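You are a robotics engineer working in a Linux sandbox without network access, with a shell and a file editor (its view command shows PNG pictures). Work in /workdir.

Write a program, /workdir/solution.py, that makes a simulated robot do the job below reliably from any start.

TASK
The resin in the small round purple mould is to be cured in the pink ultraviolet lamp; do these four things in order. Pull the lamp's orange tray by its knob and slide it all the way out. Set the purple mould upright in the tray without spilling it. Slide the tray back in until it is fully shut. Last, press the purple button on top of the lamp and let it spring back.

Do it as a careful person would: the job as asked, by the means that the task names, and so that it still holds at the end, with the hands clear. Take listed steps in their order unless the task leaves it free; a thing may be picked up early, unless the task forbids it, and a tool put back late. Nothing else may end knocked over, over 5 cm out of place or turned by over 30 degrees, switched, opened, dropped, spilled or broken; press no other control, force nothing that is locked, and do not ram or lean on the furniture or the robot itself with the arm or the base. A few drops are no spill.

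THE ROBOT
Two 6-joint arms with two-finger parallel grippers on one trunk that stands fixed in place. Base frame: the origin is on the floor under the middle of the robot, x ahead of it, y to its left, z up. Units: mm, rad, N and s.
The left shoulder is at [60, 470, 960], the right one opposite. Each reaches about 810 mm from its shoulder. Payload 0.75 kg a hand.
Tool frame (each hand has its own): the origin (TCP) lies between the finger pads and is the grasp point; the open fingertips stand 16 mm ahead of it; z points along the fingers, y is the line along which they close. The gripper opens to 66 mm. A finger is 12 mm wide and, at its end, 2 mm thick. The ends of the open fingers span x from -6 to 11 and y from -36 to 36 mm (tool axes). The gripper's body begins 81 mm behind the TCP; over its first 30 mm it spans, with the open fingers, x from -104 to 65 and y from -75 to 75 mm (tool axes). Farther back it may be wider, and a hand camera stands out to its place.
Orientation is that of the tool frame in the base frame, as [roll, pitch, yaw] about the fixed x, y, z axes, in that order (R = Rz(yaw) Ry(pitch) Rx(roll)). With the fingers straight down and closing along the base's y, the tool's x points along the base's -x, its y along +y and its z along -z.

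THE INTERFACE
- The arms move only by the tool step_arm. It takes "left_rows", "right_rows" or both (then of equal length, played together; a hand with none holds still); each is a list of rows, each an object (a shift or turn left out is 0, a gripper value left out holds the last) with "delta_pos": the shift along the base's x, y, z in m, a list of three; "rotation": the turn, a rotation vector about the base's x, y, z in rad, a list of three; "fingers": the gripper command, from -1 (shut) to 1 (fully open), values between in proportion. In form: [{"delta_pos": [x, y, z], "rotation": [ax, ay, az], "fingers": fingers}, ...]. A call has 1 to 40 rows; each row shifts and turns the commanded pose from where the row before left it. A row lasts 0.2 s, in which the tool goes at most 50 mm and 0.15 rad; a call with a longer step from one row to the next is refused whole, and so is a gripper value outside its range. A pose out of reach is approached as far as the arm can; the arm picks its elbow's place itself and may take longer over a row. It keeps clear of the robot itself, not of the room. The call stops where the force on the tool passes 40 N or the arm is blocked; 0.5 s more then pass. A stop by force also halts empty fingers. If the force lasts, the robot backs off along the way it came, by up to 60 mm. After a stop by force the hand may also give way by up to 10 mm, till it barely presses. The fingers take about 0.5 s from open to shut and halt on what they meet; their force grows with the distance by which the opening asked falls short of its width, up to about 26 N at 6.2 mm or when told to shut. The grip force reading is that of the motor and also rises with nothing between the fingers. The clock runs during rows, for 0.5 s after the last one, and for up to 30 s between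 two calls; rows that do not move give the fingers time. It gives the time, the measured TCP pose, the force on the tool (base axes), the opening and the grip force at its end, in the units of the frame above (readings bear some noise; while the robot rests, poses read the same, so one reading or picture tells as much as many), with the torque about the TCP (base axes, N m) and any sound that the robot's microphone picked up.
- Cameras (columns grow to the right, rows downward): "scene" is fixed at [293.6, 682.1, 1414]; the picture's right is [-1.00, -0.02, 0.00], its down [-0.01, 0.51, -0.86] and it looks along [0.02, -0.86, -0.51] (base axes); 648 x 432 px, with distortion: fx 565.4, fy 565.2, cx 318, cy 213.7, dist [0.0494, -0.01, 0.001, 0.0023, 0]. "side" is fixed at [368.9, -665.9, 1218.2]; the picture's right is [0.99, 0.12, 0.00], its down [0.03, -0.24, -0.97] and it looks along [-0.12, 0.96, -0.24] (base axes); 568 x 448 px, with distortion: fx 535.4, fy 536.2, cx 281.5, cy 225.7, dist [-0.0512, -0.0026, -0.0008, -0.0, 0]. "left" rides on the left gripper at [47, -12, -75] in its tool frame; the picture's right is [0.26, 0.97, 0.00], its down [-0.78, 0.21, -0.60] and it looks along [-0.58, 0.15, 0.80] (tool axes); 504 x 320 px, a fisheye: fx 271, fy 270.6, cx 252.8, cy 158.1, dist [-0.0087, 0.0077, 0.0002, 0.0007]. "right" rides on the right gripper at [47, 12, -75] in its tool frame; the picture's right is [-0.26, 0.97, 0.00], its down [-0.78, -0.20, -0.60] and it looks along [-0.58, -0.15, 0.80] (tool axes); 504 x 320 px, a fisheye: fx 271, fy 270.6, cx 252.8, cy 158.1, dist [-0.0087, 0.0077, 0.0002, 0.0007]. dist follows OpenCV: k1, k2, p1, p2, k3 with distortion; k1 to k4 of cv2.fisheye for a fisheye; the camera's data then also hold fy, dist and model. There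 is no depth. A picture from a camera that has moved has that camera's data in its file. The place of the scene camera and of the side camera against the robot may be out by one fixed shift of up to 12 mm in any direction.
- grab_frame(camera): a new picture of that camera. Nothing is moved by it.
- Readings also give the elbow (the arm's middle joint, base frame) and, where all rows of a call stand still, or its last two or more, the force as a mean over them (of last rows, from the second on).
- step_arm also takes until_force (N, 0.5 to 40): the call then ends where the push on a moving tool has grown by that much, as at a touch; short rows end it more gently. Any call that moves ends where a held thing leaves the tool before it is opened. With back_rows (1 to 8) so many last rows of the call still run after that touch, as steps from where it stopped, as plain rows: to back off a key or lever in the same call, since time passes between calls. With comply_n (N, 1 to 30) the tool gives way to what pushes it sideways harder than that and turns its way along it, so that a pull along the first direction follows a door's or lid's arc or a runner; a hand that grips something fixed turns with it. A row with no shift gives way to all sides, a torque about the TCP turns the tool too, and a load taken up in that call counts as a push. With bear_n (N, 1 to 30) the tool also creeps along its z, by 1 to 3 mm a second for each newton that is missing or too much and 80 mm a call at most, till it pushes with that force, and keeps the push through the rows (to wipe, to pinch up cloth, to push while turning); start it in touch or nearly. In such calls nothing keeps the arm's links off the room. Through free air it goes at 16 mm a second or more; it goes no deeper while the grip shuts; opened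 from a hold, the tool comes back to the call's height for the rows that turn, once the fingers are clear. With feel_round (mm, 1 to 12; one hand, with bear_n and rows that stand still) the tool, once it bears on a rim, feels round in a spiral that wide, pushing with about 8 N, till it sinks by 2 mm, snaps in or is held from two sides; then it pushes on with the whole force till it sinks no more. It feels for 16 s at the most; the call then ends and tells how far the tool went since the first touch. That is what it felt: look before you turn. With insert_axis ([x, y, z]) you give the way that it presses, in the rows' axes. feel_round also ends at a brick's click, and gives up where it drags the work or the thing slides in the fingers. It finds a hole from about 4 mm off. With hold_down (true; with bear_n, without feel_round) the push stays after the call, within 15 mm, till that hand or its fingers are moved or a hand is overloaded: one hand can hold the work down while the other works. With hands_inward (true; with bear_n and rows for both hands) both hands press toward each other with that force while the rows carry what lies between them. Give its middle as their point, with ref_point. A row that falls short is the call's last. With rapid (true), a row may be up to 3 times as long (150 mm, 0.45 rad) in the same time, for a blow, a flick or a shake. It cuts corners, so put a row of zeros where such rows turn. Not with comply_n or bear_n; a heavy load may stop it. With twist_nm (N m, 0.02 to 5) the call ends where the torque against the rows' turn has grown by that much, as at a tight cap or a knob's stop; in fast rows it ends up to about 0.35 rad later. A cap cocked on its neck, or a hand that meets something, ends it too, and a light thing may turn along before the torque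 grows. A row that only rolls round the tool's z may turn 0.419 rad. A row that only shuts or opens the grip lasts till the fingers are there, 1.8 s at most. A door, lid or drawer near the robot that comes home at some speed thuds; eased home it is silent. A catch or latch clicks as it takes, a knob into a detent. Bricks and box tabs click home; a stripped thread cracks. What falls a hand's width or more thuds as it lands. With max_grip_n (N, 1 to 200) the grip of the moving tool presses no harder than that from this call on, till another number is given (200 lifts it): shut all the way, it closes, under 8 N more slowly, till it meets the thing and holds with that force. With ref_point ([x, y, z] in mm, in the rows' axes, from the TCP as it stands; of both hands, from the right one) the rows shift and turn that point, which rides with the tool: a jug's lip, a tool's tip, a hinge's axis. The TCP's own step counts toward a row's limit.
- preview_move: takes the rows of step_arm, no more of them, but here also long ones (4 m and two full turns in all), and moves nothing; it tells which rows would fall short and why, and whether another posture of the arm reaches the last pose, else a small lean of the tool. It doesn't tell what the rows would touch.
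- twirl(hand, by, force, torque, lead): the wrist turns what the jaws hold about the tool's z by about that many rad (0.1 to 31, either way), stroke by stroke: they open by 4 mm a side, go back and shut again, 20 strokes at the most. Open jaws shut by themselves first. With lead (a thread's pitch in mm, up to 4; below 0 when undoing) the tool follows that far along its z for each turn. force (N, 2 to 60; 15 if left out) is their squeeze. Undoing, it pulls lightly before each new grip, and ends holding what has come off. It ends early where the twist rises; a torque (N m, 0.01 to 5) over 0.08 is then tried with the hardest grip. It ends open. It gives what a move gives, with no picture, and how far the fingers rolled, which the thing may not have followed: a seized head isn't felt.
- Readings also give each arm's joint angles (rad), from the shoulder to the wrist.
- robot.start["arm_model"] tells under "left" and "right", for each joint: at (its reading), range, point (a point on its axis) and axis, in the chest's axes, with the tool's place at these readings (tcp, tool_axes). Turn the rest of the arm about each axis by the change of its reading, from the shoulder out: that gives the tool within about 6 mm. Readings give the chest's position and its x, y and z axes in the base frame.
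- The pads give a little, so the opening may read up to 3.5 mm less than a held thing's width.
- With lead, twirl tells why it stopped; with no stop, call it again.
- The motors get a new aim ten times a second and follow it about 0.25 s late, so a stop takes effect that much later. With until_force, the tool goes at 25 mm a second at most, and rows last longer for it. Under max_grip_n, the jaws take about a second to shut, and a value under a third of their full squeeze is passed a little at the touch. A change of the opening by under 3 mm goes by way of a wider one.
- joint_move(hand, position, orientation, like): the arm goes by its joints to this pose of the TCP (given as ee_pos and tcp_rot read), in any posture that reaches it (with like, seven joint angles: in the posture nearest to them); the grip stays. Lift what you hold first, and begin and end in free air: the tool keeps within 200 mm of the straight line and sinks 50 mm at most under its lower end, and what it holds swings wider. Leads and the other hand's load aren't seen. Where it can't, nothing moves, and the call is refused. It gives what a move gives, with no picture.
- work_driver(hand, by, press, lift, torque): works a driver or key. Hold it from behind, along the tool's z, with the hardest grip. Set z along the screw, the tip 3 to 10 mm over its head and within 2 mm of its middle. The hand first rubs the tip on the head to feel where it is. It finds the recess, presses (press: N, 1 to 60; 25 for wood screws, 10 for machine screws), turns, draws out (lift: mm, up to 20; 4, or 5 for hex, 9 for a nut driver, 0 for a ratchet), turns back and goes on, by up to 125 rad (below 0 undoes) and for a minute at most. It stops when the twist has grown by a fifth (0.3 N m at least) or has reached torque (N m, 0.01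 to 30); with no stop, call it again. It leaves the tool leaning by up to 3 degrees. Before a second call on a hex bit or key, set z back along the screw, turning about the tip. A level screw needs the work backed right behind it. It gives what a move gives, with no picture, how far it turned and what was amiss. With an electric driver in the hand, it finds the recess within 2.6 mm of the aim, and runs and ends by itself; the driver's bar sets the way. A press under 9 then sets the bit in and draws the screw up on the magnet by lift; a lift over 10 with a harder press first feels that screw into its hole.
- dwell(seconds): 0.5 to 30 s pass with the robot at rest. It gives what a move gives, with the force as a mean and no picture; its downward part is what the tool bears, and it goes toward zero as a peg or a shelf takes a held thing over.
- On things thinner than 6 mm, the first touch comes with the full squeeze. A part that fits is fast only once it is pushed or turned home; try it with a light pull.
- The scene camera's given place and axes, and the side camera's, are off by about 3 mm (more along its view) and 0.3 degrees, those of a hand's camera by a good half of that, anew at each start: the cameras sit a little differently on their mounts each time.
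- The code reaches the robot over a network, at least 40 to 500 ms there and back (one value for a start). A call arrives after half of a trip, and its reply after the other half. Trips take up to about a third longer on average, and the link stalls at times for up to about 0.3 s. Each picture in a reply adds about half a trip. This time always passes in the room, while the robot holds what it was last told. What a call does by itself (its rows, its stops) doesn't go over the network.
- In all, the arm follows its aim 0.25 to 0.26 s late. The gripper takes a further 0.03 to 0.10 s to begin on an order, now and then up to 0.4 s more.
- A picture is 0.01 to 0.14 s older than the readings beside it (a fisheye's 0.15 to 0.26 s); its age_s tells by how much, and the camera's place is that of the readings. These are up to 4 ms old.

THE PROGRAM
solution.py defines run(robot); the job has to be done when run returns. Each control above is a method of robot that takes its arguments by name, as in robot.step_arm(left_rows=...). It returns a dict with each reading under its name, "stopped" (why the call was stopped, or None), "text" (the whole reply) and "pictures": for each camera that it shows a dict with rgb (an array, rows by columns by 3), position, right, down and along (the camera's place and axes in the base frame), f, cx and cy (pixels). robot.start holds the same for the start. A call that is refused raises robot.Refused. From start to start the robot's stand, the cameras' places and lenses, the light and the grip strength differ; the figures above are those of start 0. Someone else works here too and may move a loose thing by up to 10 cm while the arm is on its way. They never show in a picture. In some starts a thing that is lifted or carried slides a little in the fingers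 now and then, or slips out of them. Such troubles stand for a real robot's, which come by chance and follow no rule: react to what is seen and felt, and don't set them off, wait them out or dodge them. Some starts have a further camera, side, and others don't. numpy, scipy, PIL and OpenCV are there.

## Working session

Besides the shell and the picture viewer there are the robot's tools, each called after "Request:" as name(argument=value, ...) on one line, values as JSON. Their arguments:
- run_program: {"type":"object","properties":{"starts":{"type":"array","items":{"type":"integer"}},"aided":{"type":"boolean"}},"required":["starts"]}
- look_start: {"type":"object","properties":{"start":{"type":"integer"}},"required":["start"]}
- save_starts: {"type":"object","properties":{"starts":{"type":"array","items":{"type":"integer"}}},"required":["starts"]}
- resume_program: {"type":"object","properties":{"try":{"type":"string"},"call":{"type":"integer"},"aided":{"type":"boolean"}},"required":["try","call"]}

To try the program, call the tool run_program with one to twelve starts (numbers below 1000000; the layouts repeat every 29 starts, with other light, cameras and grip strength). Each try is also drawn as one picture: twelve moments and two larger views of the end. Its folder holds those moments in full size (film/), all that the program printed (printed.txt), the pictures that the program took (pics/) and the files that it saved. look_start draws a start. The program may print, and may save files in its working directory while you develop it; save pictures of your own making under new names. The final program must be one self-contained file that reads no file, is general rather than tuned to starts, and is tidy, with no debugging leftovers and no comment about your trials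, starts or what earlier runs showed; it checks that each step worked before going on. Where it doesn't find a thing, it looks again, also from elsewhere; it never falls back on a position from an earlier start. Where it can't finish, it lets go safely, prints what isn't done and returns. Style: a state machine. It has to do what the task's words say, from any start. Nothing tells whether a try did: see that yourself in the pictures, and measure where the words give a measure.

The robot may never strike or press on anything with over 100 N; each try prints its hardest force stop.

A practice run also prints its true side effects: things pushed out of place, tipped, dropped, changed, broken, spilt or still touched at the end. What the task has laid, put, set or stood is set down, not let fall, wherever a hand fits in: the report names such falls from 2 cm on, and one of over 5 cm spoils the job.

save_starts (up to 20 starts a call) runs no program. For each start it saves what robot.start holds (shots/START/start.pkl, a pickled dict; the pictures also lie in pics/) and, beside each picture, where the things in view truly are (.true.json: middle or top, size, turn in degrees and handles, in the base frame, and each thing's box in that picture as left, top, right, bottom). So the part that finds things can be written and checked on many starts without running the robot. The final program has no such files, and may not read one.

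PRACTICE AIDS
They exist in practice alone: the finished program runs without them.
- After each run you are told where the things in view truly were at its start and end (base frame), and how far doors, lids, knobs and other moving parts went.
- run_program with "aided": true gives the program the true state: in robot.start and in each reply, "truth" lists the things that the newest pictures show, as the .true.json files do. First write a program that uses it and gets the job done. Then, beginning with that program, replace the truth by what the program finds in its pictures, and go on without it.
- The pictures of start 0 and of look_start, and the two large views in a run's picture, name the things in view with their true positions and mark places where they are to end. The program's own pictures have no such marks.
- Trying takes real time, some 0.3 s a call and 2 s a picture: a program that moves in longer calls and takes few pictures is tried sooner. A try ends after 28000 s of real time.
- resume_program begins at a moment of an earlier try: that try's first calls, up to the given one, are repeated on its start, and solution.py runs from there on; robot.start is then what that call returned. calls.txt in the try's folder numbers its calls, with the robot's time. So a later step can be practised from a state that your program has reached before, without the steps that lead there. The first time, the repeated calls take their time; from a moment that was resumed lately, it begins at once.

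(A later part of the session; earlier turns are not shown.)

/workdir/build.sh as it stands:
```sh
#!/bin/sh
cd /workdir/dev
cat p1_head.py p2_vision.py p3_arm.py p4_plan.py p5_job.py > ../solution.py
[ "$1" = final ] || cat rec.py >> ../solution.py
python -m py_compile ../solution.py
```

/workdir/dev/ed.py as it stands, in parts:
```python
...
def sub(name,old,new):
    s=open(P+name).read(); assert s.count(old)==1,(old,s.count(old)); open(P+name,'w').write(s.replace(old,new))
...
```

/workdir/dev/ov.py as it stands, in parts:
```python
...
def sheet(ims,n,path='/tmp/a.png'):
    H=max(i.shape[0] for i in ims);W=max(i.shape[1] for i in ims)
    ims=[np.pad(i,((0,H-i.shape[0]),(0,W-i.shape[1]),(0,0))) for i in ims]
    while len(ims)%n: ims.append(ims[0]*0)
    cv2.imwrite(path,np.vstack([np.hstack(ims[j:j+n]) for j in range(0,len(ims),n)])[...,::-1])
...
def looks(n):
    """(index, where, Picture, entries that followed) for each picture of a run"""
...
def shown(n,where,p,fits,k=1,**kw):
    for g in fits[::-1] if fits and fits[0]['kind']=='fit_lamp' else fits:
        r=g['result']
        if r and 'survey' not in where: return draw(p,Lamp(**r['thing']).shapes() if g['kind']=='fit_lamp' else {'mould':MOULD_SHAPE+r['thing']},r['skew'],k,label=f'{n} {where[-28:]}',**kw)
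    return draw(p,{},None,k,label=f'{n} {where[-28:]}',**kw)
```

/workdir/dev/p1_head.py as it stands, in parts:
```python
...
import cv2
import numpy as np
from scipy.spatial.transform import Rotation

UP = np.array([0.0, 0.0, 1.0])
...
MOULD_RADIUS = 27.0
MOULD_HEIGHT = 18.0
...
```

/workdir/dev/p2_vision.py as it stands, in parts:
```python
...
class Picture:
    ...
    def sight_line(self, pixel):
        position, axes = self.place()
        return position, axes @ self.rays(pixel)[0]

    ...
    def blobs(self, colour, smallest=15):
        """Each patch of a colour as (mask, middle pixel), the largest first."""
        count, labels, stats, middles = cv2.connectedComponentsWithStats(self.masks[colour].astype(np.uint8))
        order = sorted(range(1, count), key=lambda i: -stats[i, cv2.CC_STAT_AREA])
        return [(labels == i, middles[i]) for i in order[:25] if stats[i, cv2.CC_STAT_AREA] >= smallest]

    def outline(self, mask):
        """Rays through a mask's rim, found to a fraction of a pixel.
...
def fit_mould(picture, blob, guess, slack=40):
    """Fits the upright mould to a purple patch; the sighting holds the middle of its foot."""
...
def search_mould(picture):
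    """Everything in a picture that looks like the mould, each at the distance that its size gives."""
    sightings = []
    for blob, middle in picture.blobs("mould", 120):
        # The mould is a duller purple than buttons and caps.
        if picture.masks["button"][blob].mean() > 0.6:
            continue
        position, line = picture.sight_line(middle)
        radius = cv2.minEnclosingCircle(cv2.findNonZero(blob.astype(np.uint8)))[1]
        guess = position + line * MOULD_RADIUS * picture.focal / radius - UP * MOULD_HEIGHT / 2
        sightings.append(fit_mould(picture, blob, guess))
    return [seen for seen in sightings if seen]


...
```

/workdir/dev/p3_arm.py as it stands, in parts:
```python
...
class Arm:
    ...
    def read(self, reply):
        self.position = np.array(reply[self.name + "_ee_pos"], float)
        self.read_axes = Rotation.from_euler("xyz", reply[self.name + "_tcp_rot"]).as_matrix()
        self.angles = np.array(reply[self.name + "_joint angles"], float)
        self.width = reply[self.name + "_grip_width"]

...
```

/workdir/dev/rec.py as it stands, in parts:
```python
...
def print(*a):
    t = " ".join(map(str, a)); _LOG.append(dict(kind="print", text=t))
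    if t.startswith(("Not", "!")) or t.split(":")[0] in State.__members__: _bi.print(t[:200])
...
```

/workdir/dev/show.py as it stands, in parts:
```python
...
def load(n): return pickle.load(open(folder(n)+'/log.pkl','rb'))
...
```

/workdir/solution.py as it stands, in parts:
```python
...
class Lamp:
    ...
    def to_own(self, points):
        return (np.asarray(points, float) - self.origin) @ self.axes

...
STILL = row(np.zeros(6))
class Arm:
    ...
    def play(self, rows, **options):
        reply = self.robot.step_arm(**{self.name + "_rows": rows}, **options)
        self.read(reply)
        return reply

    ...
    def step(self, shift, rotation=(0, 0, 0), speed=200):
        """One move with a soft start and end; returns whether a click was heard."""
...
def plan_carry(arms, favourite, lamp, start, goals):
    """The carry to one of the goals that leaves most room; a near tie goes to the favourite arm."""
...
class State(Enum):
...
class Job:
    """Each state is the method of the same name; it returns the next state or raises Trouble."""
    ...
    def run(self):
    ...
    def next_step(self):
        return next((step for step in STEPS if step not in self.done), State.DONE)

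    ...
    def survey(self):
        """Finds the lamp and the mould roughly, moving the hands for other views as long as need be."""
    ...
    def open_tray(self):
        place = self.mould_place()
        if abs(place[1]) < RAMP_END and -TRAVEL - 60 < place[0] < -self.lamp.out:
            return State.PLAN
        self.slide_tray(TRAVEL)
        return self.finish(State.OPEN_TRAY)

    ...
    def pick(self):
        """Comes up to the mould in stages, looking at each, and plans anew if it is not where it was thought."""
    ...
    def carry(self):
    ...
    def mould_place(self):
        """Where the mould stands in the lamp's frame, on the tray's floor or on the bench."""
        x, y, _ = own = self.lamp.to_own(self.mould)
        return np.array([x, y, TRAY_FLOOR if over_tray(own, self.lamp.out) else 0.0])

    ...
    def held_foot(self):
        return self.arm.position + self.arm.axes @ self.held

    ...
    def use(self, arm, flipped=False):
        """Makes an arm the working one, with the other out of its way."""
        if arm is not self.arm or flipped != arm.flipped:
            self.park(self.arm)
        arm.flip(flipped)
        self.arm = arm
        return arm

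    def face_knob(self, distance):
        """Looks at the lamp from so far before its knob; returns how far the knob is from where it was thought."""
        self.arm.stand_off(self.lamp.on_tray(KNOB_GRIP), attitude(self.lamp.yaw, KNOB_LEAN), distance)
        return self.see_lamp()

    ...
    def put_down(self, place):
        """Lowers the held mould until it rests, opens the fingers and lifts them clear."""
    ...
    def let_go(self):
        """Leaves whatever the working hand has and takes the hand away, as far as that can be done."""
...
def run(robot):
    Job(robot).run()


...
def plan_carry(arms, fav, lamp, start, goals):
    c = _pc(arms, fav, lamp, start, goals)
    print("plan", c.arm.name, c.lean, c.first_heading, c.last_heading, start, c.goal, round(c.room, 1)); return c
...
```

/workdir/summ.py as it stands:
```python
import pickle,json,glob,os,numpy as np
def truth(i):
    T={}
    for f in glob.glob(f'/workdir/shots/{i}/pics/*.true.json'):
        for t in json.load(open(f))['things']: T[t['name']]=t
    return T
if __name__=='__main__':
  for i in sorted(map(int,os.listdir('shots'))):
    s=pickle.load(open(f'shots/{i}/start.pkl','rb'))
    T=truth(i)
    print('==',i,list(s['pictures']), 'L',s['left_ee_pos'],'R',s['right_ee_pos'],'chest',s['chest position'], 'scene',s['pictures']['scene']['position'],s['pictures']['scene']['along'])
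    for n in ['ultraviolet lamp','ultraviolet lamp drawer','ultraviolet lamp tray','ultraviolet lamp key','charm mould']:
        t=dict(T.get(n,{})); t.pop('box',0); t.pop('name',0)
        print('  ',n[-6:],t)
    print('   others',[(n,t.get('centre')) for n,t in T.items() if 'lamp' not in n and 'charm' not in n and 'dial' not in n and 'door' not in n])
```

```bash
cd /workdir; cat > /tmp/x.py <<'E'
exec(open('dev/ov.py').read())
L=[l for l in looks('11_20') if 'pick' in l[1]]
print([(l[0],l[1]) for l in L])
ims=[shown(*l,k=1) for l in L]
sheet(ims[:13],4)
E
python /tmp/x.py
```

```text
[(34, 'pick/g/see_mould'), (36, 'pick/g/see_mould'), (38, 'pick/g/see_mould'), (42, 'pick/g/see_mould'), (62, 'pick/g/see_mould'), (64, 'pick/g/see_mould'), (66, 'pick/g/see_mould'), (70, 'pick/g/see_mould'), (90, 'pick/g/see_mould'), (92, 'pick/g/see_mould'), (94, 'pick/g/see_mould'), (98, 'pick/g/see_mould'), (100, 'pick/g/see_held')]
```

View /tmp/a.png

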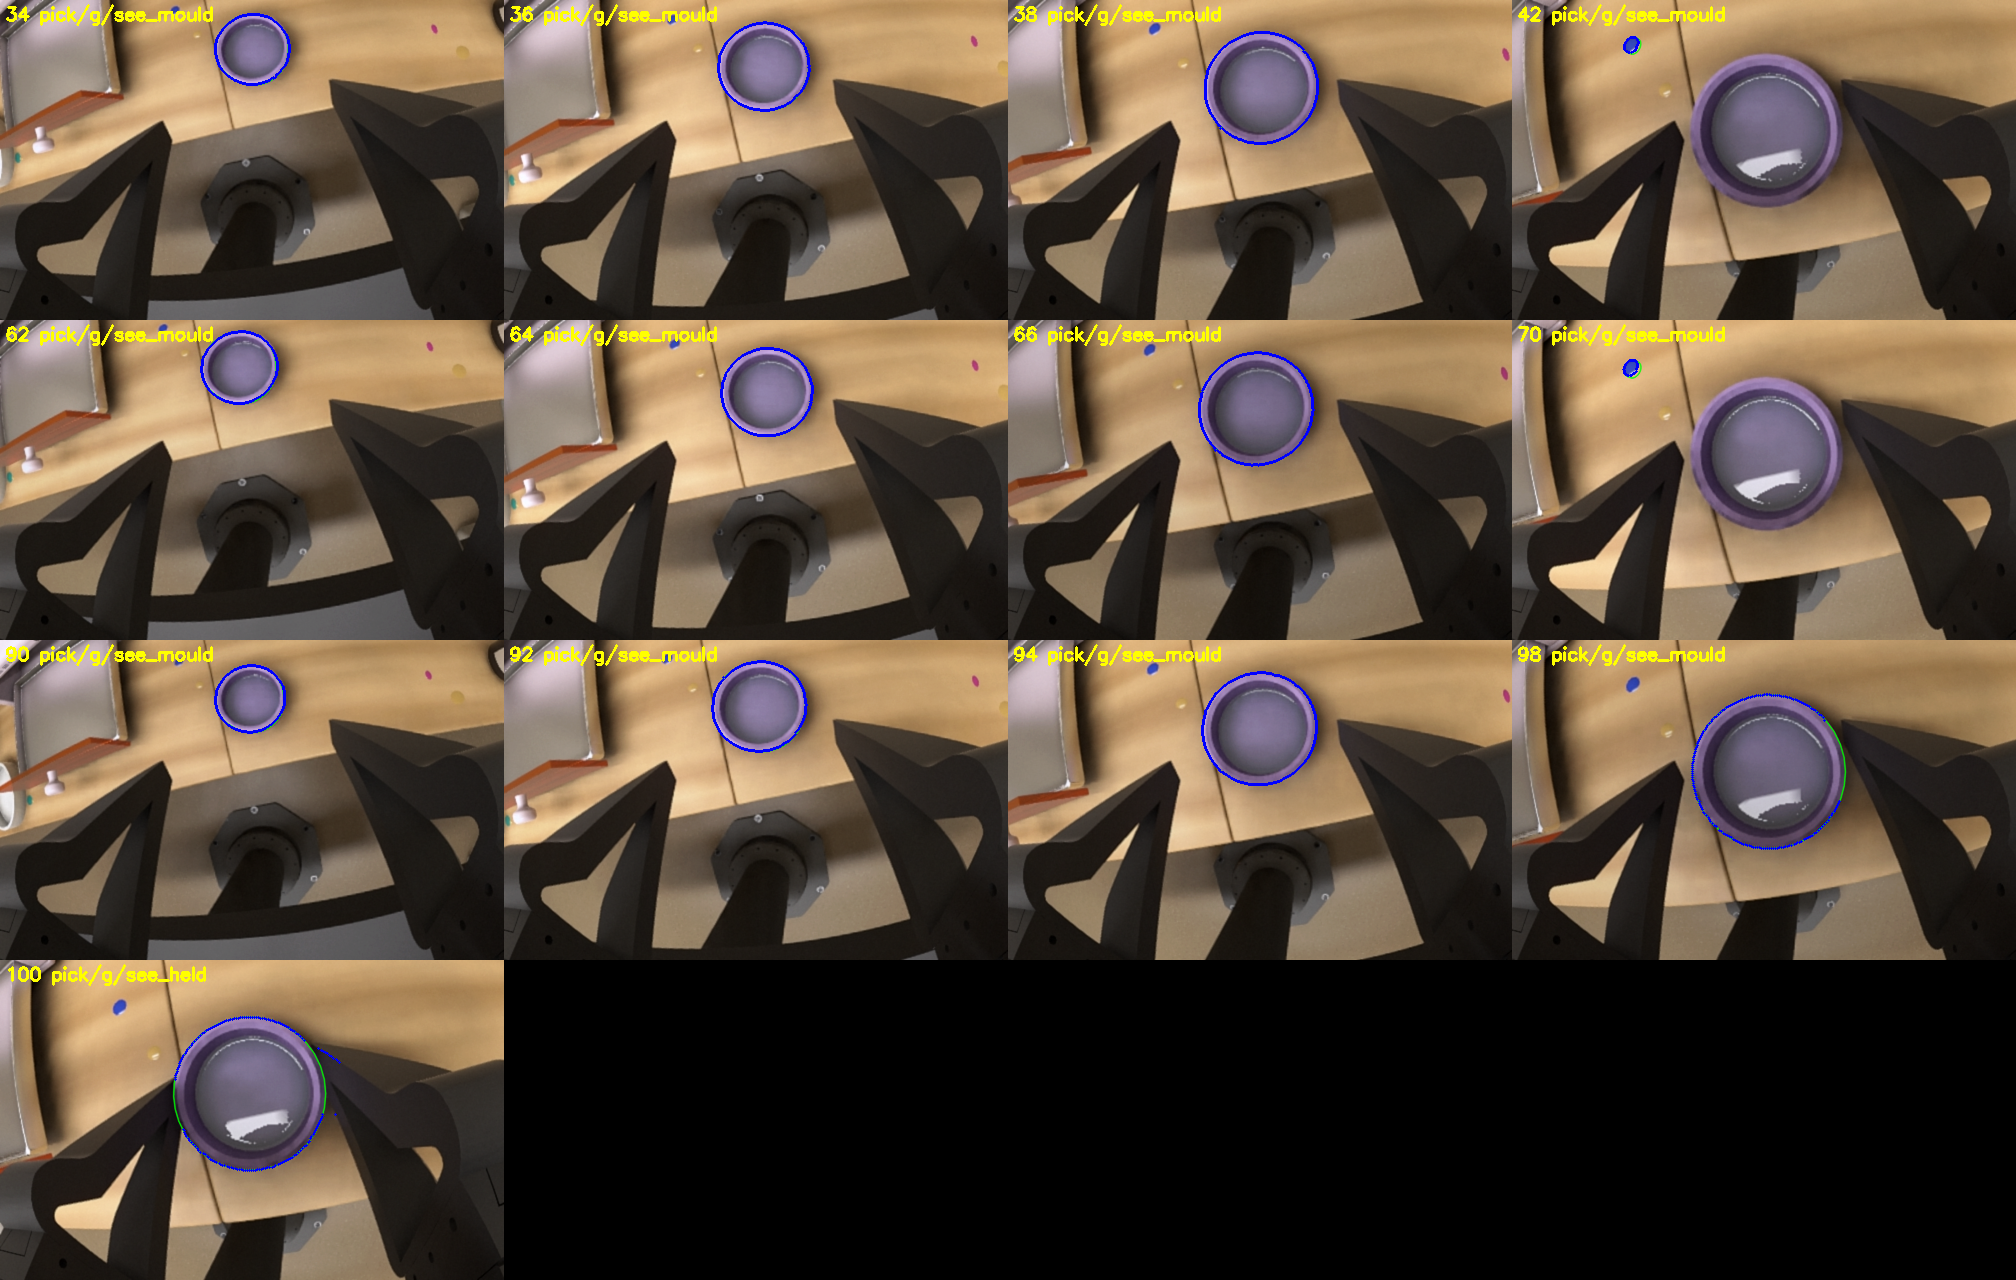

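```bash
cd /workdir; cat > /tmp/x.py <<'E'
exec(open('dev/ov.py').read())
L=[l for l in looks('11_20') if l[0] in (42,70,98,100)]
ims=[]
for l in L:
    p=l[2]; im=(255*p.light**(1/2.2)).astype('u1'); im[p.masks['mould']]=(0,255,0); 
    for b,m in p.blobs('mould',120): print(l[0],b.sum(),m,p.masks['button'][b].mean(), len(p.outline(b)))
    ims.append(im)
sheet(ims,2)
E
python /tmp/x.py
```

```text
42 8307 [ 251.2  129.1] 0.6169495606115324 190
42 4897 [ 259.5  119.3] 0.0 299
42 163 [ 118.6   43.9] 0.04294478527607362 41
70 8269 [ 251.4  132.6] 0.610110049582779 197
70 4615 [ 259.8  121.3] 0.0 277
70 163 [ 118.1   46.8] 0.049079754601226995 40
98 8355 [ 254.   130.2] 0.5943746259724716 176
98 4925 [ 262.3  119.9] 0.0 278
98 161 [ 120.2   43.7] 0.037267080745341616 40
100 8842 [ 252.8  130.4] 0.5542863605519114 167
100 3903 [ 256.2  118.6] 0.0 376
100 169 [ 118.9   46.2] 0.029585798816568046 41
```

View /tmp/a.png

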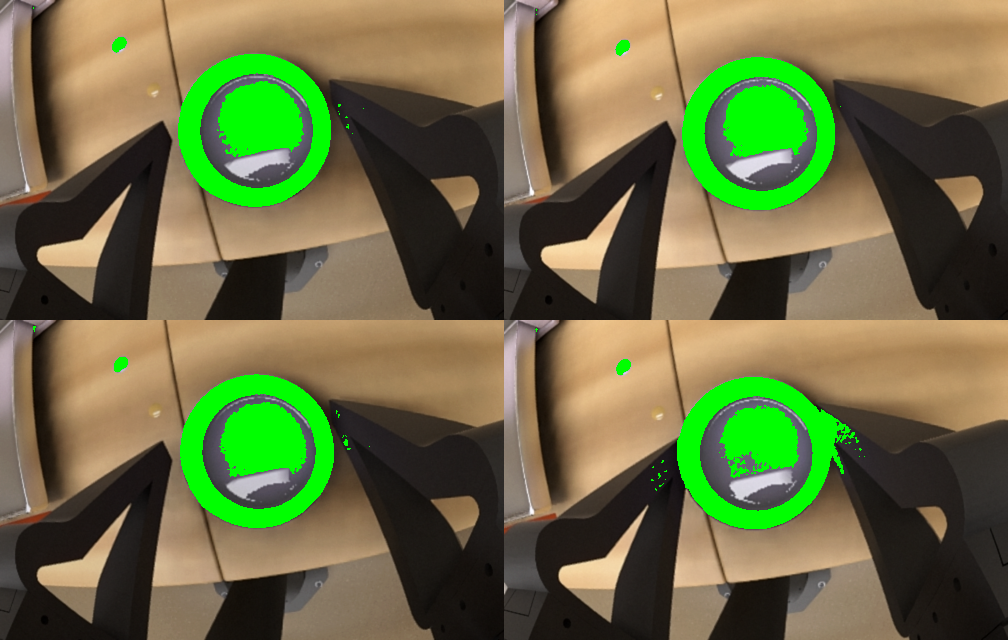

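```bash
cd /workdir; cat dev/t_close.py; cat dev/t_survey.py; cat > /tmp/x.py <<'E'
exec(open('dev/ov.py').read())
import glob,os
from scipy.ndimage import binary_fill_holes
from multiprocessing import Pool
def one(r):
    out=[]
    try: L=looks(r)
    except Exception as e: return out
    for l in L:
        p=l[2]
        if 'see_mould' not in l[1] and 'survey' not in l[1]: continue
        for b,m in p.blobs('mould',120):
            f=binary_fill_holes(b)
            position, line = p.sight_line(m)
            radius = cv2.minEnclosingCircle(cv2.findNonZero(b.astype(np.uint8)))[1]
            guess = position + line * MOULD_RADIUS * p.focal / radius - UP * MOULD_HEIGHT / 2
            s=fit_mould(p,b,guess)
            if s: out.append((r,l[0],l[1].split('/')[0],p.cam,b.sum(),round(p.masks['button'][b].mean(),2),round(p.masks['button'][f].mean(),2),s.thing.round()))
    return out
runs=[os.path.basename(d).replace('start','').lstrip('0') for d in sorted(glob.glob('runs/01[01]_*')+glob.glob('runs/009_*'))]
with Pool(8) as P: R=sum(P.map(one,runs),[])
pickle.dump(R,open('/tmp/R.pkl','wb'))
near=[x for x in R if 825<x[-1][2]<905]
print(len(R),len(near))
for x in sorted(near,key=lambda x:-x[6])[:25]: print(x)
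E
nproc; time python /tmp/x.py
```

```text
# refit the close mould pictures of logged runs with the present code
exec(open('/workdir/dev/ov.py').read())
import glob,os,show
out={}
runs=sys.argv[2:] or [os.path.basename(d).replace('_start','_') for d in sorted(glob.glob('/workdir/runs/00[89]_*')+glob.glob('/workdir/runs/01*_*'))]
for run in runs:
    for n,w,p,fits in looks(run):
        if 'see_held' in w and fits:
            blobs=p.blobs('mould',1000); s=None
            for b,_ in blobs:
                s=s or fit_mould(p,b,fits[0]['guess'][0])
            R=Rotation.from_euler('xyz',p.last[p.cam+'_tcp_rot']).as_matrix()
            out[run,n,'held']=None if s is None else (s.thing-p.pivot)@(turn(p.skew)@R)
        elif 'see_mould' in w:
            c=[s.thing for s in search_mould(p) if 835<s.thing[2]<905]
            out[run,n,'mould' if 'pick' in w else 'placed']=c[0] if c else None
pickle.dump(out,open(f'/tmp/close_{sys.argv[1]}.pkl','wb'))
print(len(out),'failed',[k for k,v in out.items() if v is None])
import sys,time,pickle; sys.path.insert(0,'/workdir')
from summ import truth
exec(open('/workdir/dev/p1_head.py').read()+open('/workdir/dev/p2_vision.py').read())
np.set_printoptions(precision=0,suppress=True,linewidth=200)
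E={0:[],1:[]}
for i in range(40):
    s=pickle.load(open(f'/workdir/shots/{i}/start.pkl','rb')); T=truth(i)
    O=np.array(T['ultraviolet lamp']['centre'])+[-75,0,-47]; M=np.array(T['charm mould']['centre'])-[0,0,9]
    P={c:Picture(shot,np.array(s[c+'_ee_pos']),slack=4) if c in('left','right') else Picture(shot) for c,shot in s['pictures'].items()}
    for k,cams in enumerate((('scene','side','left','right'),('scene','left','right'))):
        a,b=find_things([P[c] for c in cams]); E[k].append(np.r_[a.origin-O,a.yaw,a.out-30,b-M if b is not None else [np.nan]*3])
for k,v in E.items():
    v=np.array(v); print(v.mean(0),v.std(0),np.abs(v).max(0),np.flatnonzero(~(np.abs(v).max(1)<30)))
2
495 295
('10_9', 144, 'survey', 'right', np.int64(676), np.float64(0.86), np.float64(0.86), array([ 497., -269.,  857.]))
('10_9', 204, 'survey', 'right', np.int64(677), np.float64(0.86), np.float64(0.86), array([ 496., -270.,  859.]))
('10_9', 174, 'survey', 'right', np.int64(680), np.float64(0.85), np.float64(0.85), array([ 494., -271.,  859.]))
('9_13', 2, 'survey', 'side', np.int64(1617), np.float64(0.87), np.float64(0.84), array([ 504., -305.,  880.]))
('10_13', 2, 'survey', 'side', np.int64(1617), np.float64(0.87), np.float64(0.84), array([ 504., -305.,  880.]))
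('10_9', 114, 'survey', 'right', np.int64(678), np.float64(0.84), np.float64(0.84), array([ 499., -271.,  855.]))
('10_9', 233, 'survey', 'right', np.int64(682), np.float64(0.84), np.float64(0.84), array([ 492., -271.,  860.]))
('9_13', 38, 'survey', 'side', np.int64(1615), np.float64(0.86), np.float64(0.83), array([ 504., -305.,  880.]))
('9_13', 57, 'survey', 'side', np.int64(1621), np.float64(0.86), np.float64(0.83), array([ 506., -303.,  879.]))
('9_13', 76, 'survey', 'side', np.int64(1620), np.float64(0.86), np.float64(0.83), array([ 504., -305.,  880.]))
('10_9', 83, 'survey', 'right', np.int64(660), np.float64(0.83), np.float64(0.83), array([ 497., -269.,  859.]))
('9_14', 2, 'survey', 'side', np.int64(615), np.float64(0.38), np.float64(0.38), array([401., -99., 873.]))
('10_14', 2, 'survey', 'side', np.int64(615), np.float64(0.38), np.float64(0.38), array([401., -99., 873.]))
('9_11', 2, 'survey', 'side', np.int64(640), np.float64(0.3), np.float64(0.3), array([ 407., -111.,  872.]))
('9_15', 105, 'survey', 'side', np.int64(449), np.float64(0.29), np.float64(0.29), array([ 442., -156.,  828.]))
('10_9', 222, 'survey', 'left', np.int64(600), np.float64(0.29), np.float64(0.29), array([ 398.,  106.,  900.]))
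('10_9', 193, 'survey', 'left', np.int64(630), np.float64(0.28), np.float64(0.28), array([ 398.,  105.,  901.]))
('10_9', 226, 'survey', 'left', np.int64(604), np.float64(0.28), np.float64(0.28), array([ 397.,  106.,  902.]))
('11_20', 42, 'pick', 'right', np.int64(8307), np.float64(0.62), np.float64(0.28), array([ 409., -175.,  862.]))
('10_9', 133, 'survey', 'left', np.int64(618), np.float64(0.27), np.float64(0.27), array([ 396.,  108.,  900.]))
('10_9', 163, 'survey', 'left', np.int64(601), np.float64(0.27), np.float64(0.27), array([ 395.,  109.,  901.]))
('10_9', 167, 'survey', 'left', np.int64(599), np.float64(0.27), np.float64(0.27), array([ 394.,  111.,  901.]))
('10_9', 197, 'survey', 'left', np.int64(619), np.float64(0.27), np.float64(0.27), array([ 394.,  108.,  898.]))
('11_20', 70, 'pick', 'right', np.int64(8269), np.float64(0.61), np.float64(0.27), array([ 409., -175.,  862.]))
('11_20', 98, 'pick', 'right', np.int64(8355), np.float64(0.59), np.float64(0.27), array([ 409., -175.,  862.]))
real	0m22.998s
user	0m37.680s
sys	0m3.094s
```

```bash
cd /workdir; python - <<'E'
exec(open('dev/ed.py').read())
import inspect; print(open('dev/ed.py').read())
E
cat > /tmp/y.py <<'E'
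import sys,glob,os,re; sys.path.insert(0,'/workdir/dev')
from show import load
for d in sorted(glob.glob('/workdir/runs/%s_*'%sys.argv[1]),key=lambda d:int(d.split('start')[1])):
    r=os.path.basename(d).replace('start',''); L=load(r)
    P=[e['text'] for e in L if e['kind']=='print']
    m=[t.split(']')[-1].strip() for t in P if t.startswith('mould')]
    h=[re.sub(r'\s+',' ',t[5:]) for t in P if t.startswith('held')]
    print(r,'shift',m,'| held',h[0] if h else '',h[-1] if h else '', '|',[re.sub(r'\s+',' ',t[5:]) for t in P if t.startswith('plan')])
E
python /tmp/y.py 011
```

```text
P='/workdir/dev/'
def sub(name,old,new):
    s=open(P+name).read(); assert s.count(old)==1,(old,s.count(old)); open(P+name,'w').write(s.replace(old,new))
def between(name,a,b,new):
    s=open(P+name).read(); i=s.index(a); j=s.index(b,i) if b else len(s); open(P+name,'w').write(s[:i]+new+s[j:])

011_9 shift ['7.8', '5.3', '3.4', '1.0', '1.8'] | held [-7.5 -1.4 17. ] 52.4 [-7.4 -1.8 17.3] 52.4 | ['left 30 -50 0 [-103.8 -199.3 0. ] [-41. -20. 18.] 15.8']
011_17 shift ['17.7', '1.9', '3.8', '1.6', '3.8'] | held [-6.4 0.7 17.7] 52.1 [-8. 0.9 15.6] 51.1 | ['right 35 0 0 [-114.8 -191.8 0. ] [-47. -37. 18.] 4.2', 'right 35 0 5 [-113.9 -189.4 0. ] [-44. -37. 18.] 3.8']
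011_18 shift ['25.2', '1.7', '5.8', '3.2', '1.1', '5.4'] | held [-6.4 -1.8 18.3] 52.4 [-6.6 -1.6 17.9] 52.4 | ['right 35 0 0 [-115.7 -196. 0. ] [-41. -20. 18.] 11.8', 'right 30 0 5 [-105.1 -174.3 0. ] [-41. -20. 18.] 12.1', 'right 30 0 5 [ -99.4 -197.2 0. ] [-41. -20. 18.] 12.1']
011_19 shift ['20.9', '2.7', '7.1', '2.4', '2.1', '3.2'] | held [-6.7 1. 16.6] 52.3 [-6.7 0.9 16.2] 52.3 | ['right 35 0 0 [-109.8 -204.8 0. ] [-44. -37. 18.] 4.2', 'right 35 0 5 [-109.4 -207.9 0. ] [-44. -37. 18.] 3.8', 'right 35 0 5 [ -99.1 -202.2 0. ] [-44. -37. 18.] 3.8']
011_20 shift ['10.3', '3.3', '2.9', '10.6', '4.5', '2.9', '11.0', '4.0', '3.8', '0.4', '4.9'] | held [-7.4 -1.5 18.6] 52.2 [-7.2 -1.3 18.6] 52.2 | ['right 30 0 5 [-104. -203.8 0. ] [-41. -20. 18.] 12.0', 'right 30 0 5 [-108.4 -196.1 0. ] [-41. -20. 18.] 12.1', 'right 30 0 5 [-116.6 -207.7 0. ] [-41. -20. 18.] 9.4', 'right 30 0 5 [-108.7 -203.6 0. ] [-41. -20. 18.] 12.1', 'right 30 0 5 [-116.8 -209. 0. ] [-41. -20. 18.] 9.4', 'right 30 0 5 [-109.2 -204.3 0. ] [-41. -20. 18.] 12.1']
011_21 shift ['7.7', '6.0', '2.2', '2.3', '2.9'] | held [-6.9 2.3 16.5] 52.6 [-7.1 1.5 16.3] 52.6 | ['right 35 0 10 [-103.4 -205.3 0. ] [-41. -37. 18.] 3.3', 'right 35 0 5 [ -94.7 -201.6 0. ] [-41. -37. 18.] 3.8']
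011_22 shift ['12.2', '3.3', '3.8', '0.5', '4.6'] | held [-7.1 0.8 16.7] 51.8 [-7.1 0.3 16.4] 51.8 | ['right 30 0 5 [-113.2 -206.4 0. ] [-44. -20. 18.] 9.4', 'right 30 0 5 [-109.6 -197.6 0. ] [-41. -20. 18.] 12.1']
011_23 shift ['14.4', '8.0', '1.1', '1.9', '3.7'] | held [-5.1 1.3 17. ] 52.2 [-5.5 1.4 16.9] 52.2 | ['right 35 0 5 [-105.8 -173.3 0. ] [-41. -20. 18.] 7.4', 'right 35 0 0 [-110.7 -191. 0. ] [-47. -37. 18.] 4.2']
011_24 shift ['24.5', '2.8', '6.2', '3.3', '1.6', '6.8'] | held [-8.2 0.8 19.2] 52.4 [-6.8 0.7 19.2] 52.1 | ['right 30 0 5 [-102.4 -211. 0. ] [-41. -20. 18.] 12.1', 'right 30 0 5 [-102.3 -228.2 0. ] [-41. -20. 18.] 12.1', 'right 30 0 5 [ -95.3 -204.8 0. ] [-41. -20. 18.] 12.1']
011_25 shift ['10.3', '8.0', '2.2', '1.5', '2.6'] | held [-4.6 -1.5 17.1] 52.4 [-4.5 -2. 17. ] 52.4 | ['right 35 0 10 [-113.3 -208.5 0. ] [-41. -37. 18.] 3.3', 'right 35 0 0 [-107.7 -197.7 0. ] [-47. -37. 18.] 4.2']
011_29 shift ['11.7', '1.6', '2.9', '1.4', '5.2'] | held [-5.7 -1.1 17.6] 51.1 [-5.7 -1.3 14. ] 50.8 | ['left 30 -40 0 [-108.4 -204. 0. ] [-41. -20. 18.] 15.8']
011_32 shift ['15.7', '2.0', '4.7', '0.5', '2.9'] | held [-6.4 -0.2 18.6] 51.3 [-6.4 0.2 18.2] 51.3 | ['left 30 -40 0 [-109.8 -205.6 0. ] [-41. -20. 18.] 15.8']
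```

```bash
cd /workdir; python dev/show.py 11_29 carry,set_down,pick mp | cut -c1-150; python dev/show.py 11_17 carry,pick p | grep held
```

```text
25 park l d (-37.3,208.1,119.6) p (230.1,315.2,1118.4) F 1,-2,-8 w 66.1  
26 use l d (0.0,0.0,0.0) p (229.2,319.8,1123.1) F -1,1,0 w 66.1  
27 pick l d (79.3,-371.9,-143.6) p (311.0,-48.5,973.0) F -7,18,-2 w 66.1  
28 pick l d (-6.6,1.4,35.7) p (304.6,-50.3,992.9) F 9,-21,3 w 66.1  
   >> mould [-111.3 -196.8   -3.2] 11.7
30 pick l d (14.8,-5.4,-74.0) p (314.3,-55.3,939.6) F 1,-4,7 w 66.1  
   >> mould [-111.8 -195.5   -2.3] 1.6
32 pick l d (17.7,-9.2,-29.2) p (332.3,-59.8,905.7) F -8,17,0 w 66.1  
   >> mould [-110.6 -196.6    0. ] 2.9
34 pick l d (8.2,-9.3,-13.8) p (338.9,-69.4,890.9) F -9,17,0 w 66.1  
35 pick l d (9.8,-9.0,-12.7) p (349.9,-80.5,880.0) F -8,20,-1 w 66.1  
36 pick l d (-0.0,-0.5,20.9) p (351.2,-80.8,882.2) F 8,-20,-1 w 66.1  
37 pick l d (-2.5,2.4,-4.0) p (349.8,-77.2,877.4) F 10,-22,-2 w 65.8  
   >> mould [-111.  -197.5    1. ] 1.4
39 pick l d (0.0,0.0,0.0) p (349.5,-77.4,877.8) F 4,-6,1 w 51.1  
   >> held [-5.7 -1.1 17.6] 51.1
41 bring l d (-1.8,-2.7,11.5) p (347.5,-78.2,883.7) F -1,3,-8 w 51.1  
42 bring l d (0.2,-1.9,5.6) p (348.8,-80.5,891.4) F -3,6,-8 w 51.8  
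   >> held [-5.5 -1.4 17.8] 51.8
44 bring l d (15.9,12.7,-22.9) p (361.5,-73.4,889.8) F -10,20,-1 w 51.1  
45 bring l d (21.2,13.9,0.6) p (382.6,-58.6,890.6) F -10,21,-1 w 51.1  
46 bring l d (17.1,9.5,-0.7) p (400.6,-48.8,889.4) F -7,14,1 w 51.1  
47 bring l d (16.0,10.2,0.0) p (416.1,-38.2,889.3) F -11,20,-2 w 51.1  
   >> held [-5.5 -0.9 18. ] 51.1
49 bring l d (1.5,13.5,36.7) p (418.4,-20.5,902.4) F 0,1,-8 w 51.1  
50 bring l d (-1.9,13.9,15.2) p (416.9,-8.8,918.3) F -0,2,-8 w 51.1  
   >> held [-5.  -0.8 18.1] 51.1
52 bring l d (-0.3,20.0,-0.2) p (415.5,8.7,922.5) F 11,-23,1 w 51.1  
53 bring l d (0.8,22.6,-4.6) p (416.9,30.2,919.9) F 11,-20,-1 w 51.1  
54 bring l d (-1.0,21.1,-2.1) p (415.2,51.0,919.1) F 10,-19,-1 w 51.1  
55 bring l d (0.4,20.4,-1.5) p (416.0,70.9,919.3) F 11,-18,-1 w 50.8  
56 bring l d (-0.7,20.5,-1.9) p (416.0,92.1,919.6) F 10,-16,-2 w 50.8  
   >> held [-5.7 -1.3 14. ] 50.8
58 bring l d (0.9,4.4,-39.3) p (416.3,97.4,899.7) F 0,-2,5 w 50.8  
59 put_down l d (0.0,0.0,-11.6) p (418.4,96.9,892.6) F -2,2,9 w 50.8  
60 put_down l d (0.0,0.0,0.0) p (418.4,96.1,892.9) F -4,6,7 w 61.9  
61 put_down l d (-4.0,-1.9,38.0) p (413.1,98.9,903.1) F 1,2,-8 w 61.9  
62 put_down l d (-0.2,-2.7,9.0) p (412.9,95.2,912.4) F -1,2,-9 w 61.9  
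63 put_down l d (-5.4,1.1,19.0) p (408.5,96.9,932.2) F 0,2,-9 w 61.9  
64 put_down l d (-31.0,-0.2,51.4) p (376.9,94.8,984.2) F 1,1,-9 w 61.9  
65 put_down l d (0.0,0.0,0.0) p (376.3,94.2,986.0) F 2,-5,-5 w 65.8  
   >> mould [-41.1 -17.7  13.4] 5.2
   >> held [-6.4  0.7 17.7] 52.1
   >> held [-6.2  0.5 17.8] 52.1
   >> held [-6.1  0.8 17.9] 52.1
   >> held [-8.2  0.8 15.4] 51.1
   >> held [-8.   0.9 15.6] 51.1
```

```bash
cd /workdir; cat > /tmp/x.py <<'E'
exec(open('dev/ov.py').read())
L=[l for r in ('11_29','11_17') for l in looks(r) if 'see_held' in l[1]]
ims=[shown(*l,k=1) for l in L]
sheet(ims,4)
E
python /tmp/x.py;  python dev/show.py 11_17 carry mp | cut -c1-150
```

```text
44 bring r d (1.2,3.3,29.0) p (406.9,-138.2,889.2) F -0,-2,-9 w 52.1  
   >> held [-6.2  0.5 17.8] 52.1
46 bring r d (13.4,9.8,-17.3) p (419.9,-124.5,888.4) F -10,-13,-1 w 52.1  
47 bring r d (16.7,10.1,0.7) p (436.5,-114.2,889.0) F -10,-14,-0 w 52.1  
48 bring r d (15.0,11.8,0.1) p (451.4,-102.6,888.6) F -11,-15,-0 w 52.1  
49 bring r d (15.0,12.1,0.5) p (466.3,-91.2,887.4) F -12,-14,2 w 52.1  
   >> held [-6.1  0.8 17.9] 52.1
51 bring r d (0.0,16.9,14.9) p (468.6,-76.3,902.5) F -12,-17,-2 w 52.1  
52 bring r d (-2.2,18.8,14.6) p (467.3,-57.1,917.2) F -12,-19,-2 w 51.1  
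   >> held [-8.2  0.8 15.4] 51.1
54 bring r d (0.6,20.2,-0.2) p (467.9,-36.1,916.2) F -13,-20,-3 w 51.1  
55 bring r d (0.7,19.5,0.5) p (469.3,-16.8,915.4) F -14,-24,-2 w 51.1  
56 bring r d (-0.1,20.4,1.1) p (469.2,4.1,917.6) F -15,-26,-3 w 51.1  
57 bring r d (0.6,19.7,-1.3) p (469.5,24.2,916.0) F -17,-29,-4 w 51.1  
   >> held [-8.   0.9 15.6] 51.1
```

View /tmp/a.png

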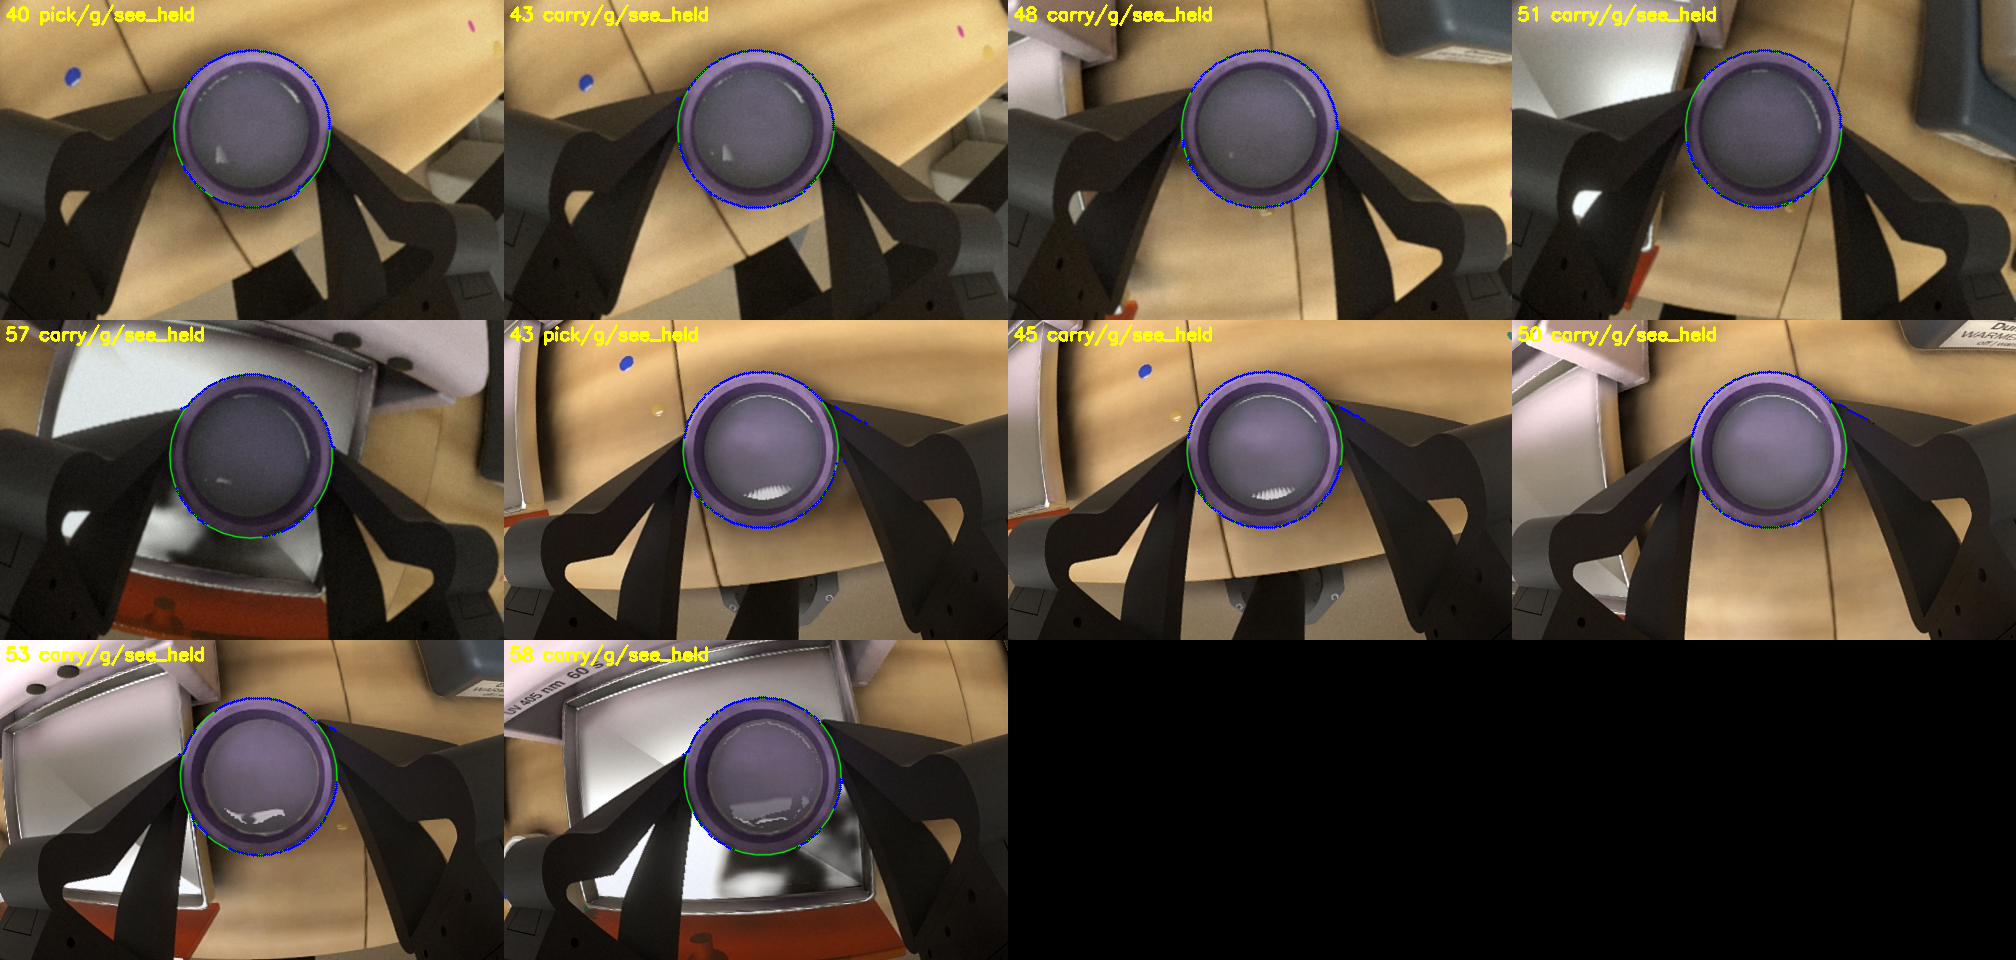

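```bash
cd /workdir; python - <<'E'
exec(open('dev/ed.py').read())
sub('p2_vision.py','picture.masks["button"][blob].mean()','picture.masks["button"][binary_fill_holes(blob)].mean()')
sub('p1_head.py','import numpy as np\n','import numpy as np\nfrom scipy.ndimage import binary_fill_holes\n')
from summ import truth
import numpy as np
for s in (0,1,2):
    T=truth(s); O=np.array(T['ultraviolet lamp']['centre'])+[-75,0,-47]
    print(s,O)
    for k,v in T.items(): print('   ',k,np.round(np.array(v.get('centre',v.get('top')))-O),v.get('size'))
E
```

```text
0 [465. 120. 860.]
    ultraviolet lamp drawer [16.  0. 24.] None
    charm mould [-110. -200.    9.] [54.0, 53.0, 18.0]
    ultraviolet lamp tray [25.  0. 16.] [140.0, 90.0]
    ultraviolet lamp key [ 35. -60.  98.] None
    curing cabinet dial [-64. 250.  80.] None
    coaster mould [-110.  165.   11.] [96.0, 94.0, 22.0]
    lid [-105. -460.  113.] [24.0, 24.0, 16.0]
    ultraviolet lamp [75.  0. 47.] [200.0, 150.0, 95.0]
    bottle warmer dial [ -24. -382.   31.] None
    ultraviolet resin bottle [-105. -460.   59.] [44.0, 44.0, 118.0]
    bottle warmer [  65. -320.   42.] [200.0, 160.0, 85.0]
    curing cabinet door [-62. 413. 114.] None
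    curing cabinet [ 75. 380. 110.] [340.0, 260.0, 220.0]
1 [515.  20. 860.]
    ultraviolet lamp drawer [16.  0. 24.] None
    charm mould [-110. -200.    9.] [54.0, 53.0, 18.0]
    ultraviolet lamp tray [25.  0. 16.] [140.0, 90.0]
    ultraviolet lamp key [ 35. -60.  98.] None
    coaster mould [-110.  165.   11.] [96.0, 94.0, 22.0]
    curing cabinet dial [-64. 250.  80.] None
    ultraviolet lamp [75.  0. 47.] [200.0, 150.0, 95.0]
    bottle warmer dial [ -24. -382.   31.] None
    ultraviolet resin bottle [-105. -460.   59.] [44.0, 44.0, 118.0]
    bottle warmer [  65. -320.   42.] [200.0, 160.0, 85.0]
    curing cabinet door [-62. 413. 114.] None
2 [515.  70. 860.]
    ultraviolet lamp drawer [16.  0. 24.] None
    charm mould [-110. -200.    9.] [54.0, 53.0, 18.0]
    ultraviolet lamp tray [25.  0. 16.] [140.0, 90.0]
    ultraviolet lamp key [ 35. -60.  98.] None
    coaster mould [-110.  165.   11.] [96.0, 94.0, 22.0]
    curing cabinet dial [-64. 250.  80.] None
    lid [-105. -460.  113.] [24.0, 24.0, 16.0]
    bottle warmer dial [ -24. -382.   31.] None
    ultraviolet lamp [75.  0. 47.] [200.0, 150.0, 95.0]
    ultraviolet resin bottle [-105. -460.   59.] [44.0, 44.0, 118.0]
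    bottle warmer [  65. -320.   42.] [200.0, 160.0, 85.0]
    curing cabinet door [-62. 413. 114.] None
```

View /workdir/runs/011_start29/film.png

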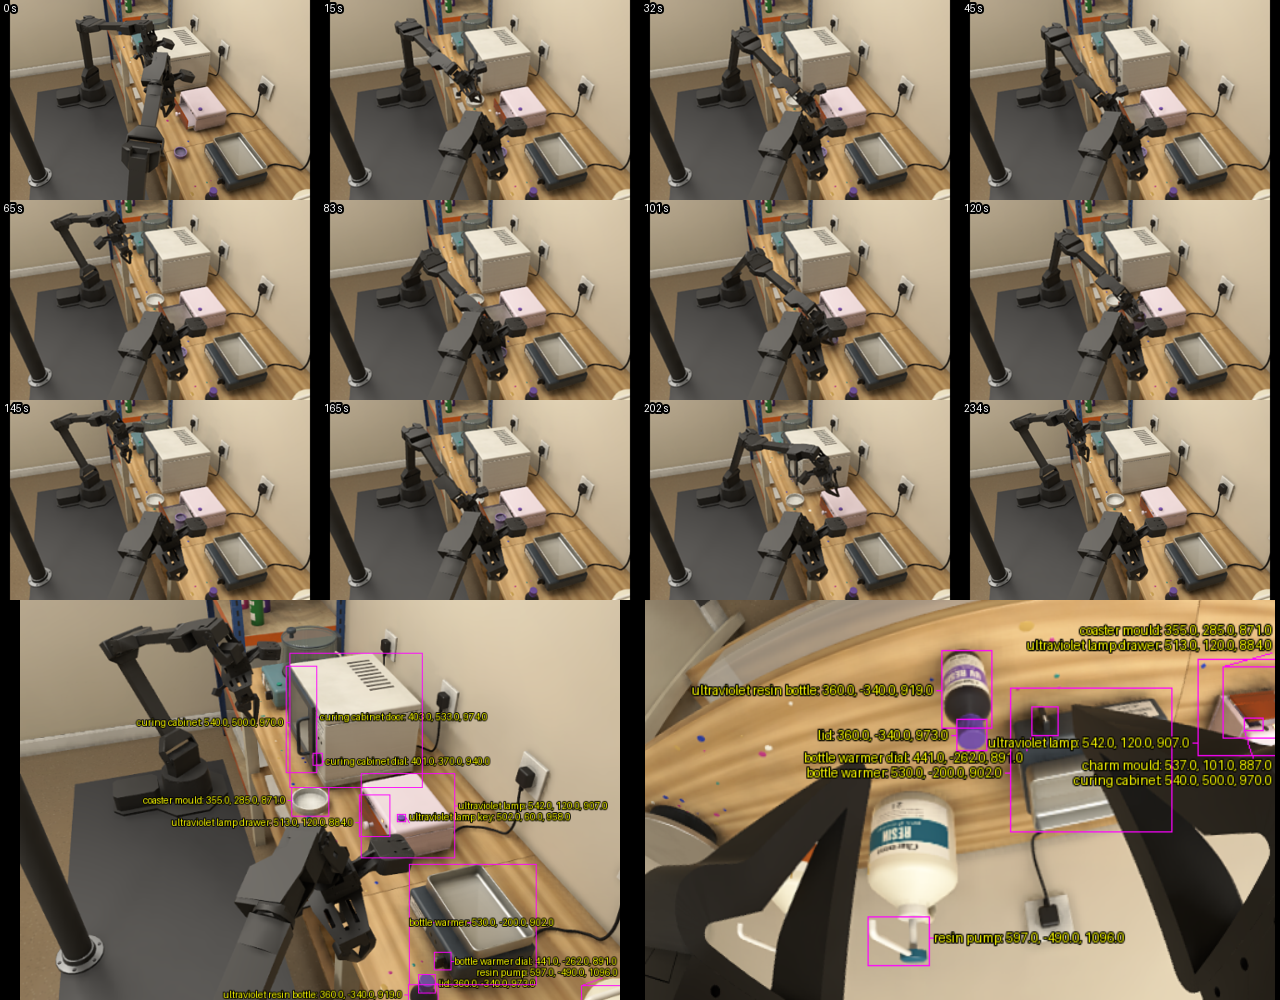

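```bash
cd /workdir; cat > dev/hack.py <<'E'

# ---- development fault injection
_HACK = {}
_run2 = _run
def _run(robot):
    key = tuple(np.round(robot.start["left_ee_pos"], 0))
    hack = min(_HACKS, key=lambda h: np.linalg.norm(np.array(h[0]) - key))[1]
    print("!hack", hack)
    if hack[0] == "slip":
        bring, count = Job.bring, [0]
        def b(self, place, axes, **k):
            count[0] += 1
            if count[0] == hack[1]:
                here = self.lamp.to_own(self.held_foot())
                bring(self, here + hack[2] * (place - here), axes, **k)
                self.arm.play([{"fingers": 0.9}] + [STILL] * 2)
                self.arm.play([{"fingers": -1}] + [STILL] * 4)
                print("!dropped at", self.lamp.to_own(self.held_foot()), self.arm.width)
                if hack[2] == 1: return self.arm.step(np.array([0, 0, 0.1]))
            bring(self, place, axes, **k)
        Job.bring = b
    if hack[0] == "move":
        j = Job(robot); j.survey(); old = j.mould.copy()
        if hack[2]:
            j.open_tray()
        for _ in range(4):
            j.way = plan_carry(j.arms, j.viewer, j.lamp, j.mould_place(), [np.r_[hack[1], 0.0]])
            if j.way.arm is not j.viewer:
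                j.use(j.way.arm); j.face_knob(160); j.face_knob(70); continue
            if j.pick() is State.CARRY: break
        j.carry(); j.put_down(j.way.goal); j.let_go()
        print("!moved to", j.lamp.to_own(j.mould))
        if hack[3]: j.mould = old
        j.run = Job.run.__get__(j)
        if hack[3]:
            sv, first = j.survey, [1]
            def s():
                if first: first.pop(); return j.next_step()
                return sv()
            j.survey = s
        return j.run()
    _run2(robot)
E
cat > dev/mkhack.py <<'E'
import pickle,sys,subprocess
H=eval(sys.argv[1])
T=[(list(pickle.load(open(f'/workdir/shots/{s}/start.pkl','rb'))['left_ee_pos']),h) for s,h in H.items()]
subprocess.run('/workdir/build.sh')
open('/workdir/solution.py','a').write(f'\n_HACKS={T}\n'+open('/workdir/dev/hack.py').read())
E
python dev/mkhack.py '{0:("slip",2,0.5),1:("slip",3,0.5),2:("slip",3,1),3:("slip",4,1),4:("slip",4,0.7),5:("slip",1,1)}'; tail -c 2200 solution.py | head -c 700
```

```text
_after("see_held", lambda j, r: ("held", j.held, j.arm.width))
_after("see_button", lambda j, r: ("button", r, r - j.lamp.to_base(BUTTON)))
_after("see_mould", lambda j, r: ("mould", j.lamp.to_own(j.mould), round(r, 1)))

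_HACKS=[([291.1, 201.8, 1117.5], ('slip', 2, 0.5)), ([280.9, 73.5, 1115.8], ('slip', 3, 0.5)), ([261.8, 125.5, 1145.5], ('slip', 3, 1)), ([302.1, 185.4, 1116.6], ('slip', 4, 1)), ([273.9, 97.4, 1117.2], ('slip', 4, 0.7)), ([313.4, 165.4, 1117.1], ('slip', 1, 1))]

# ---- development fault injection
_HACK = {}
_run2 = _run
def _run(robot):
    key = tuple(np.round(robot.start["left_ee_pos"], 0))
    hack = min(_HACKS, key=lambda h: np.linalg.norm(np.array(h[0]) - key))[1]
  
```

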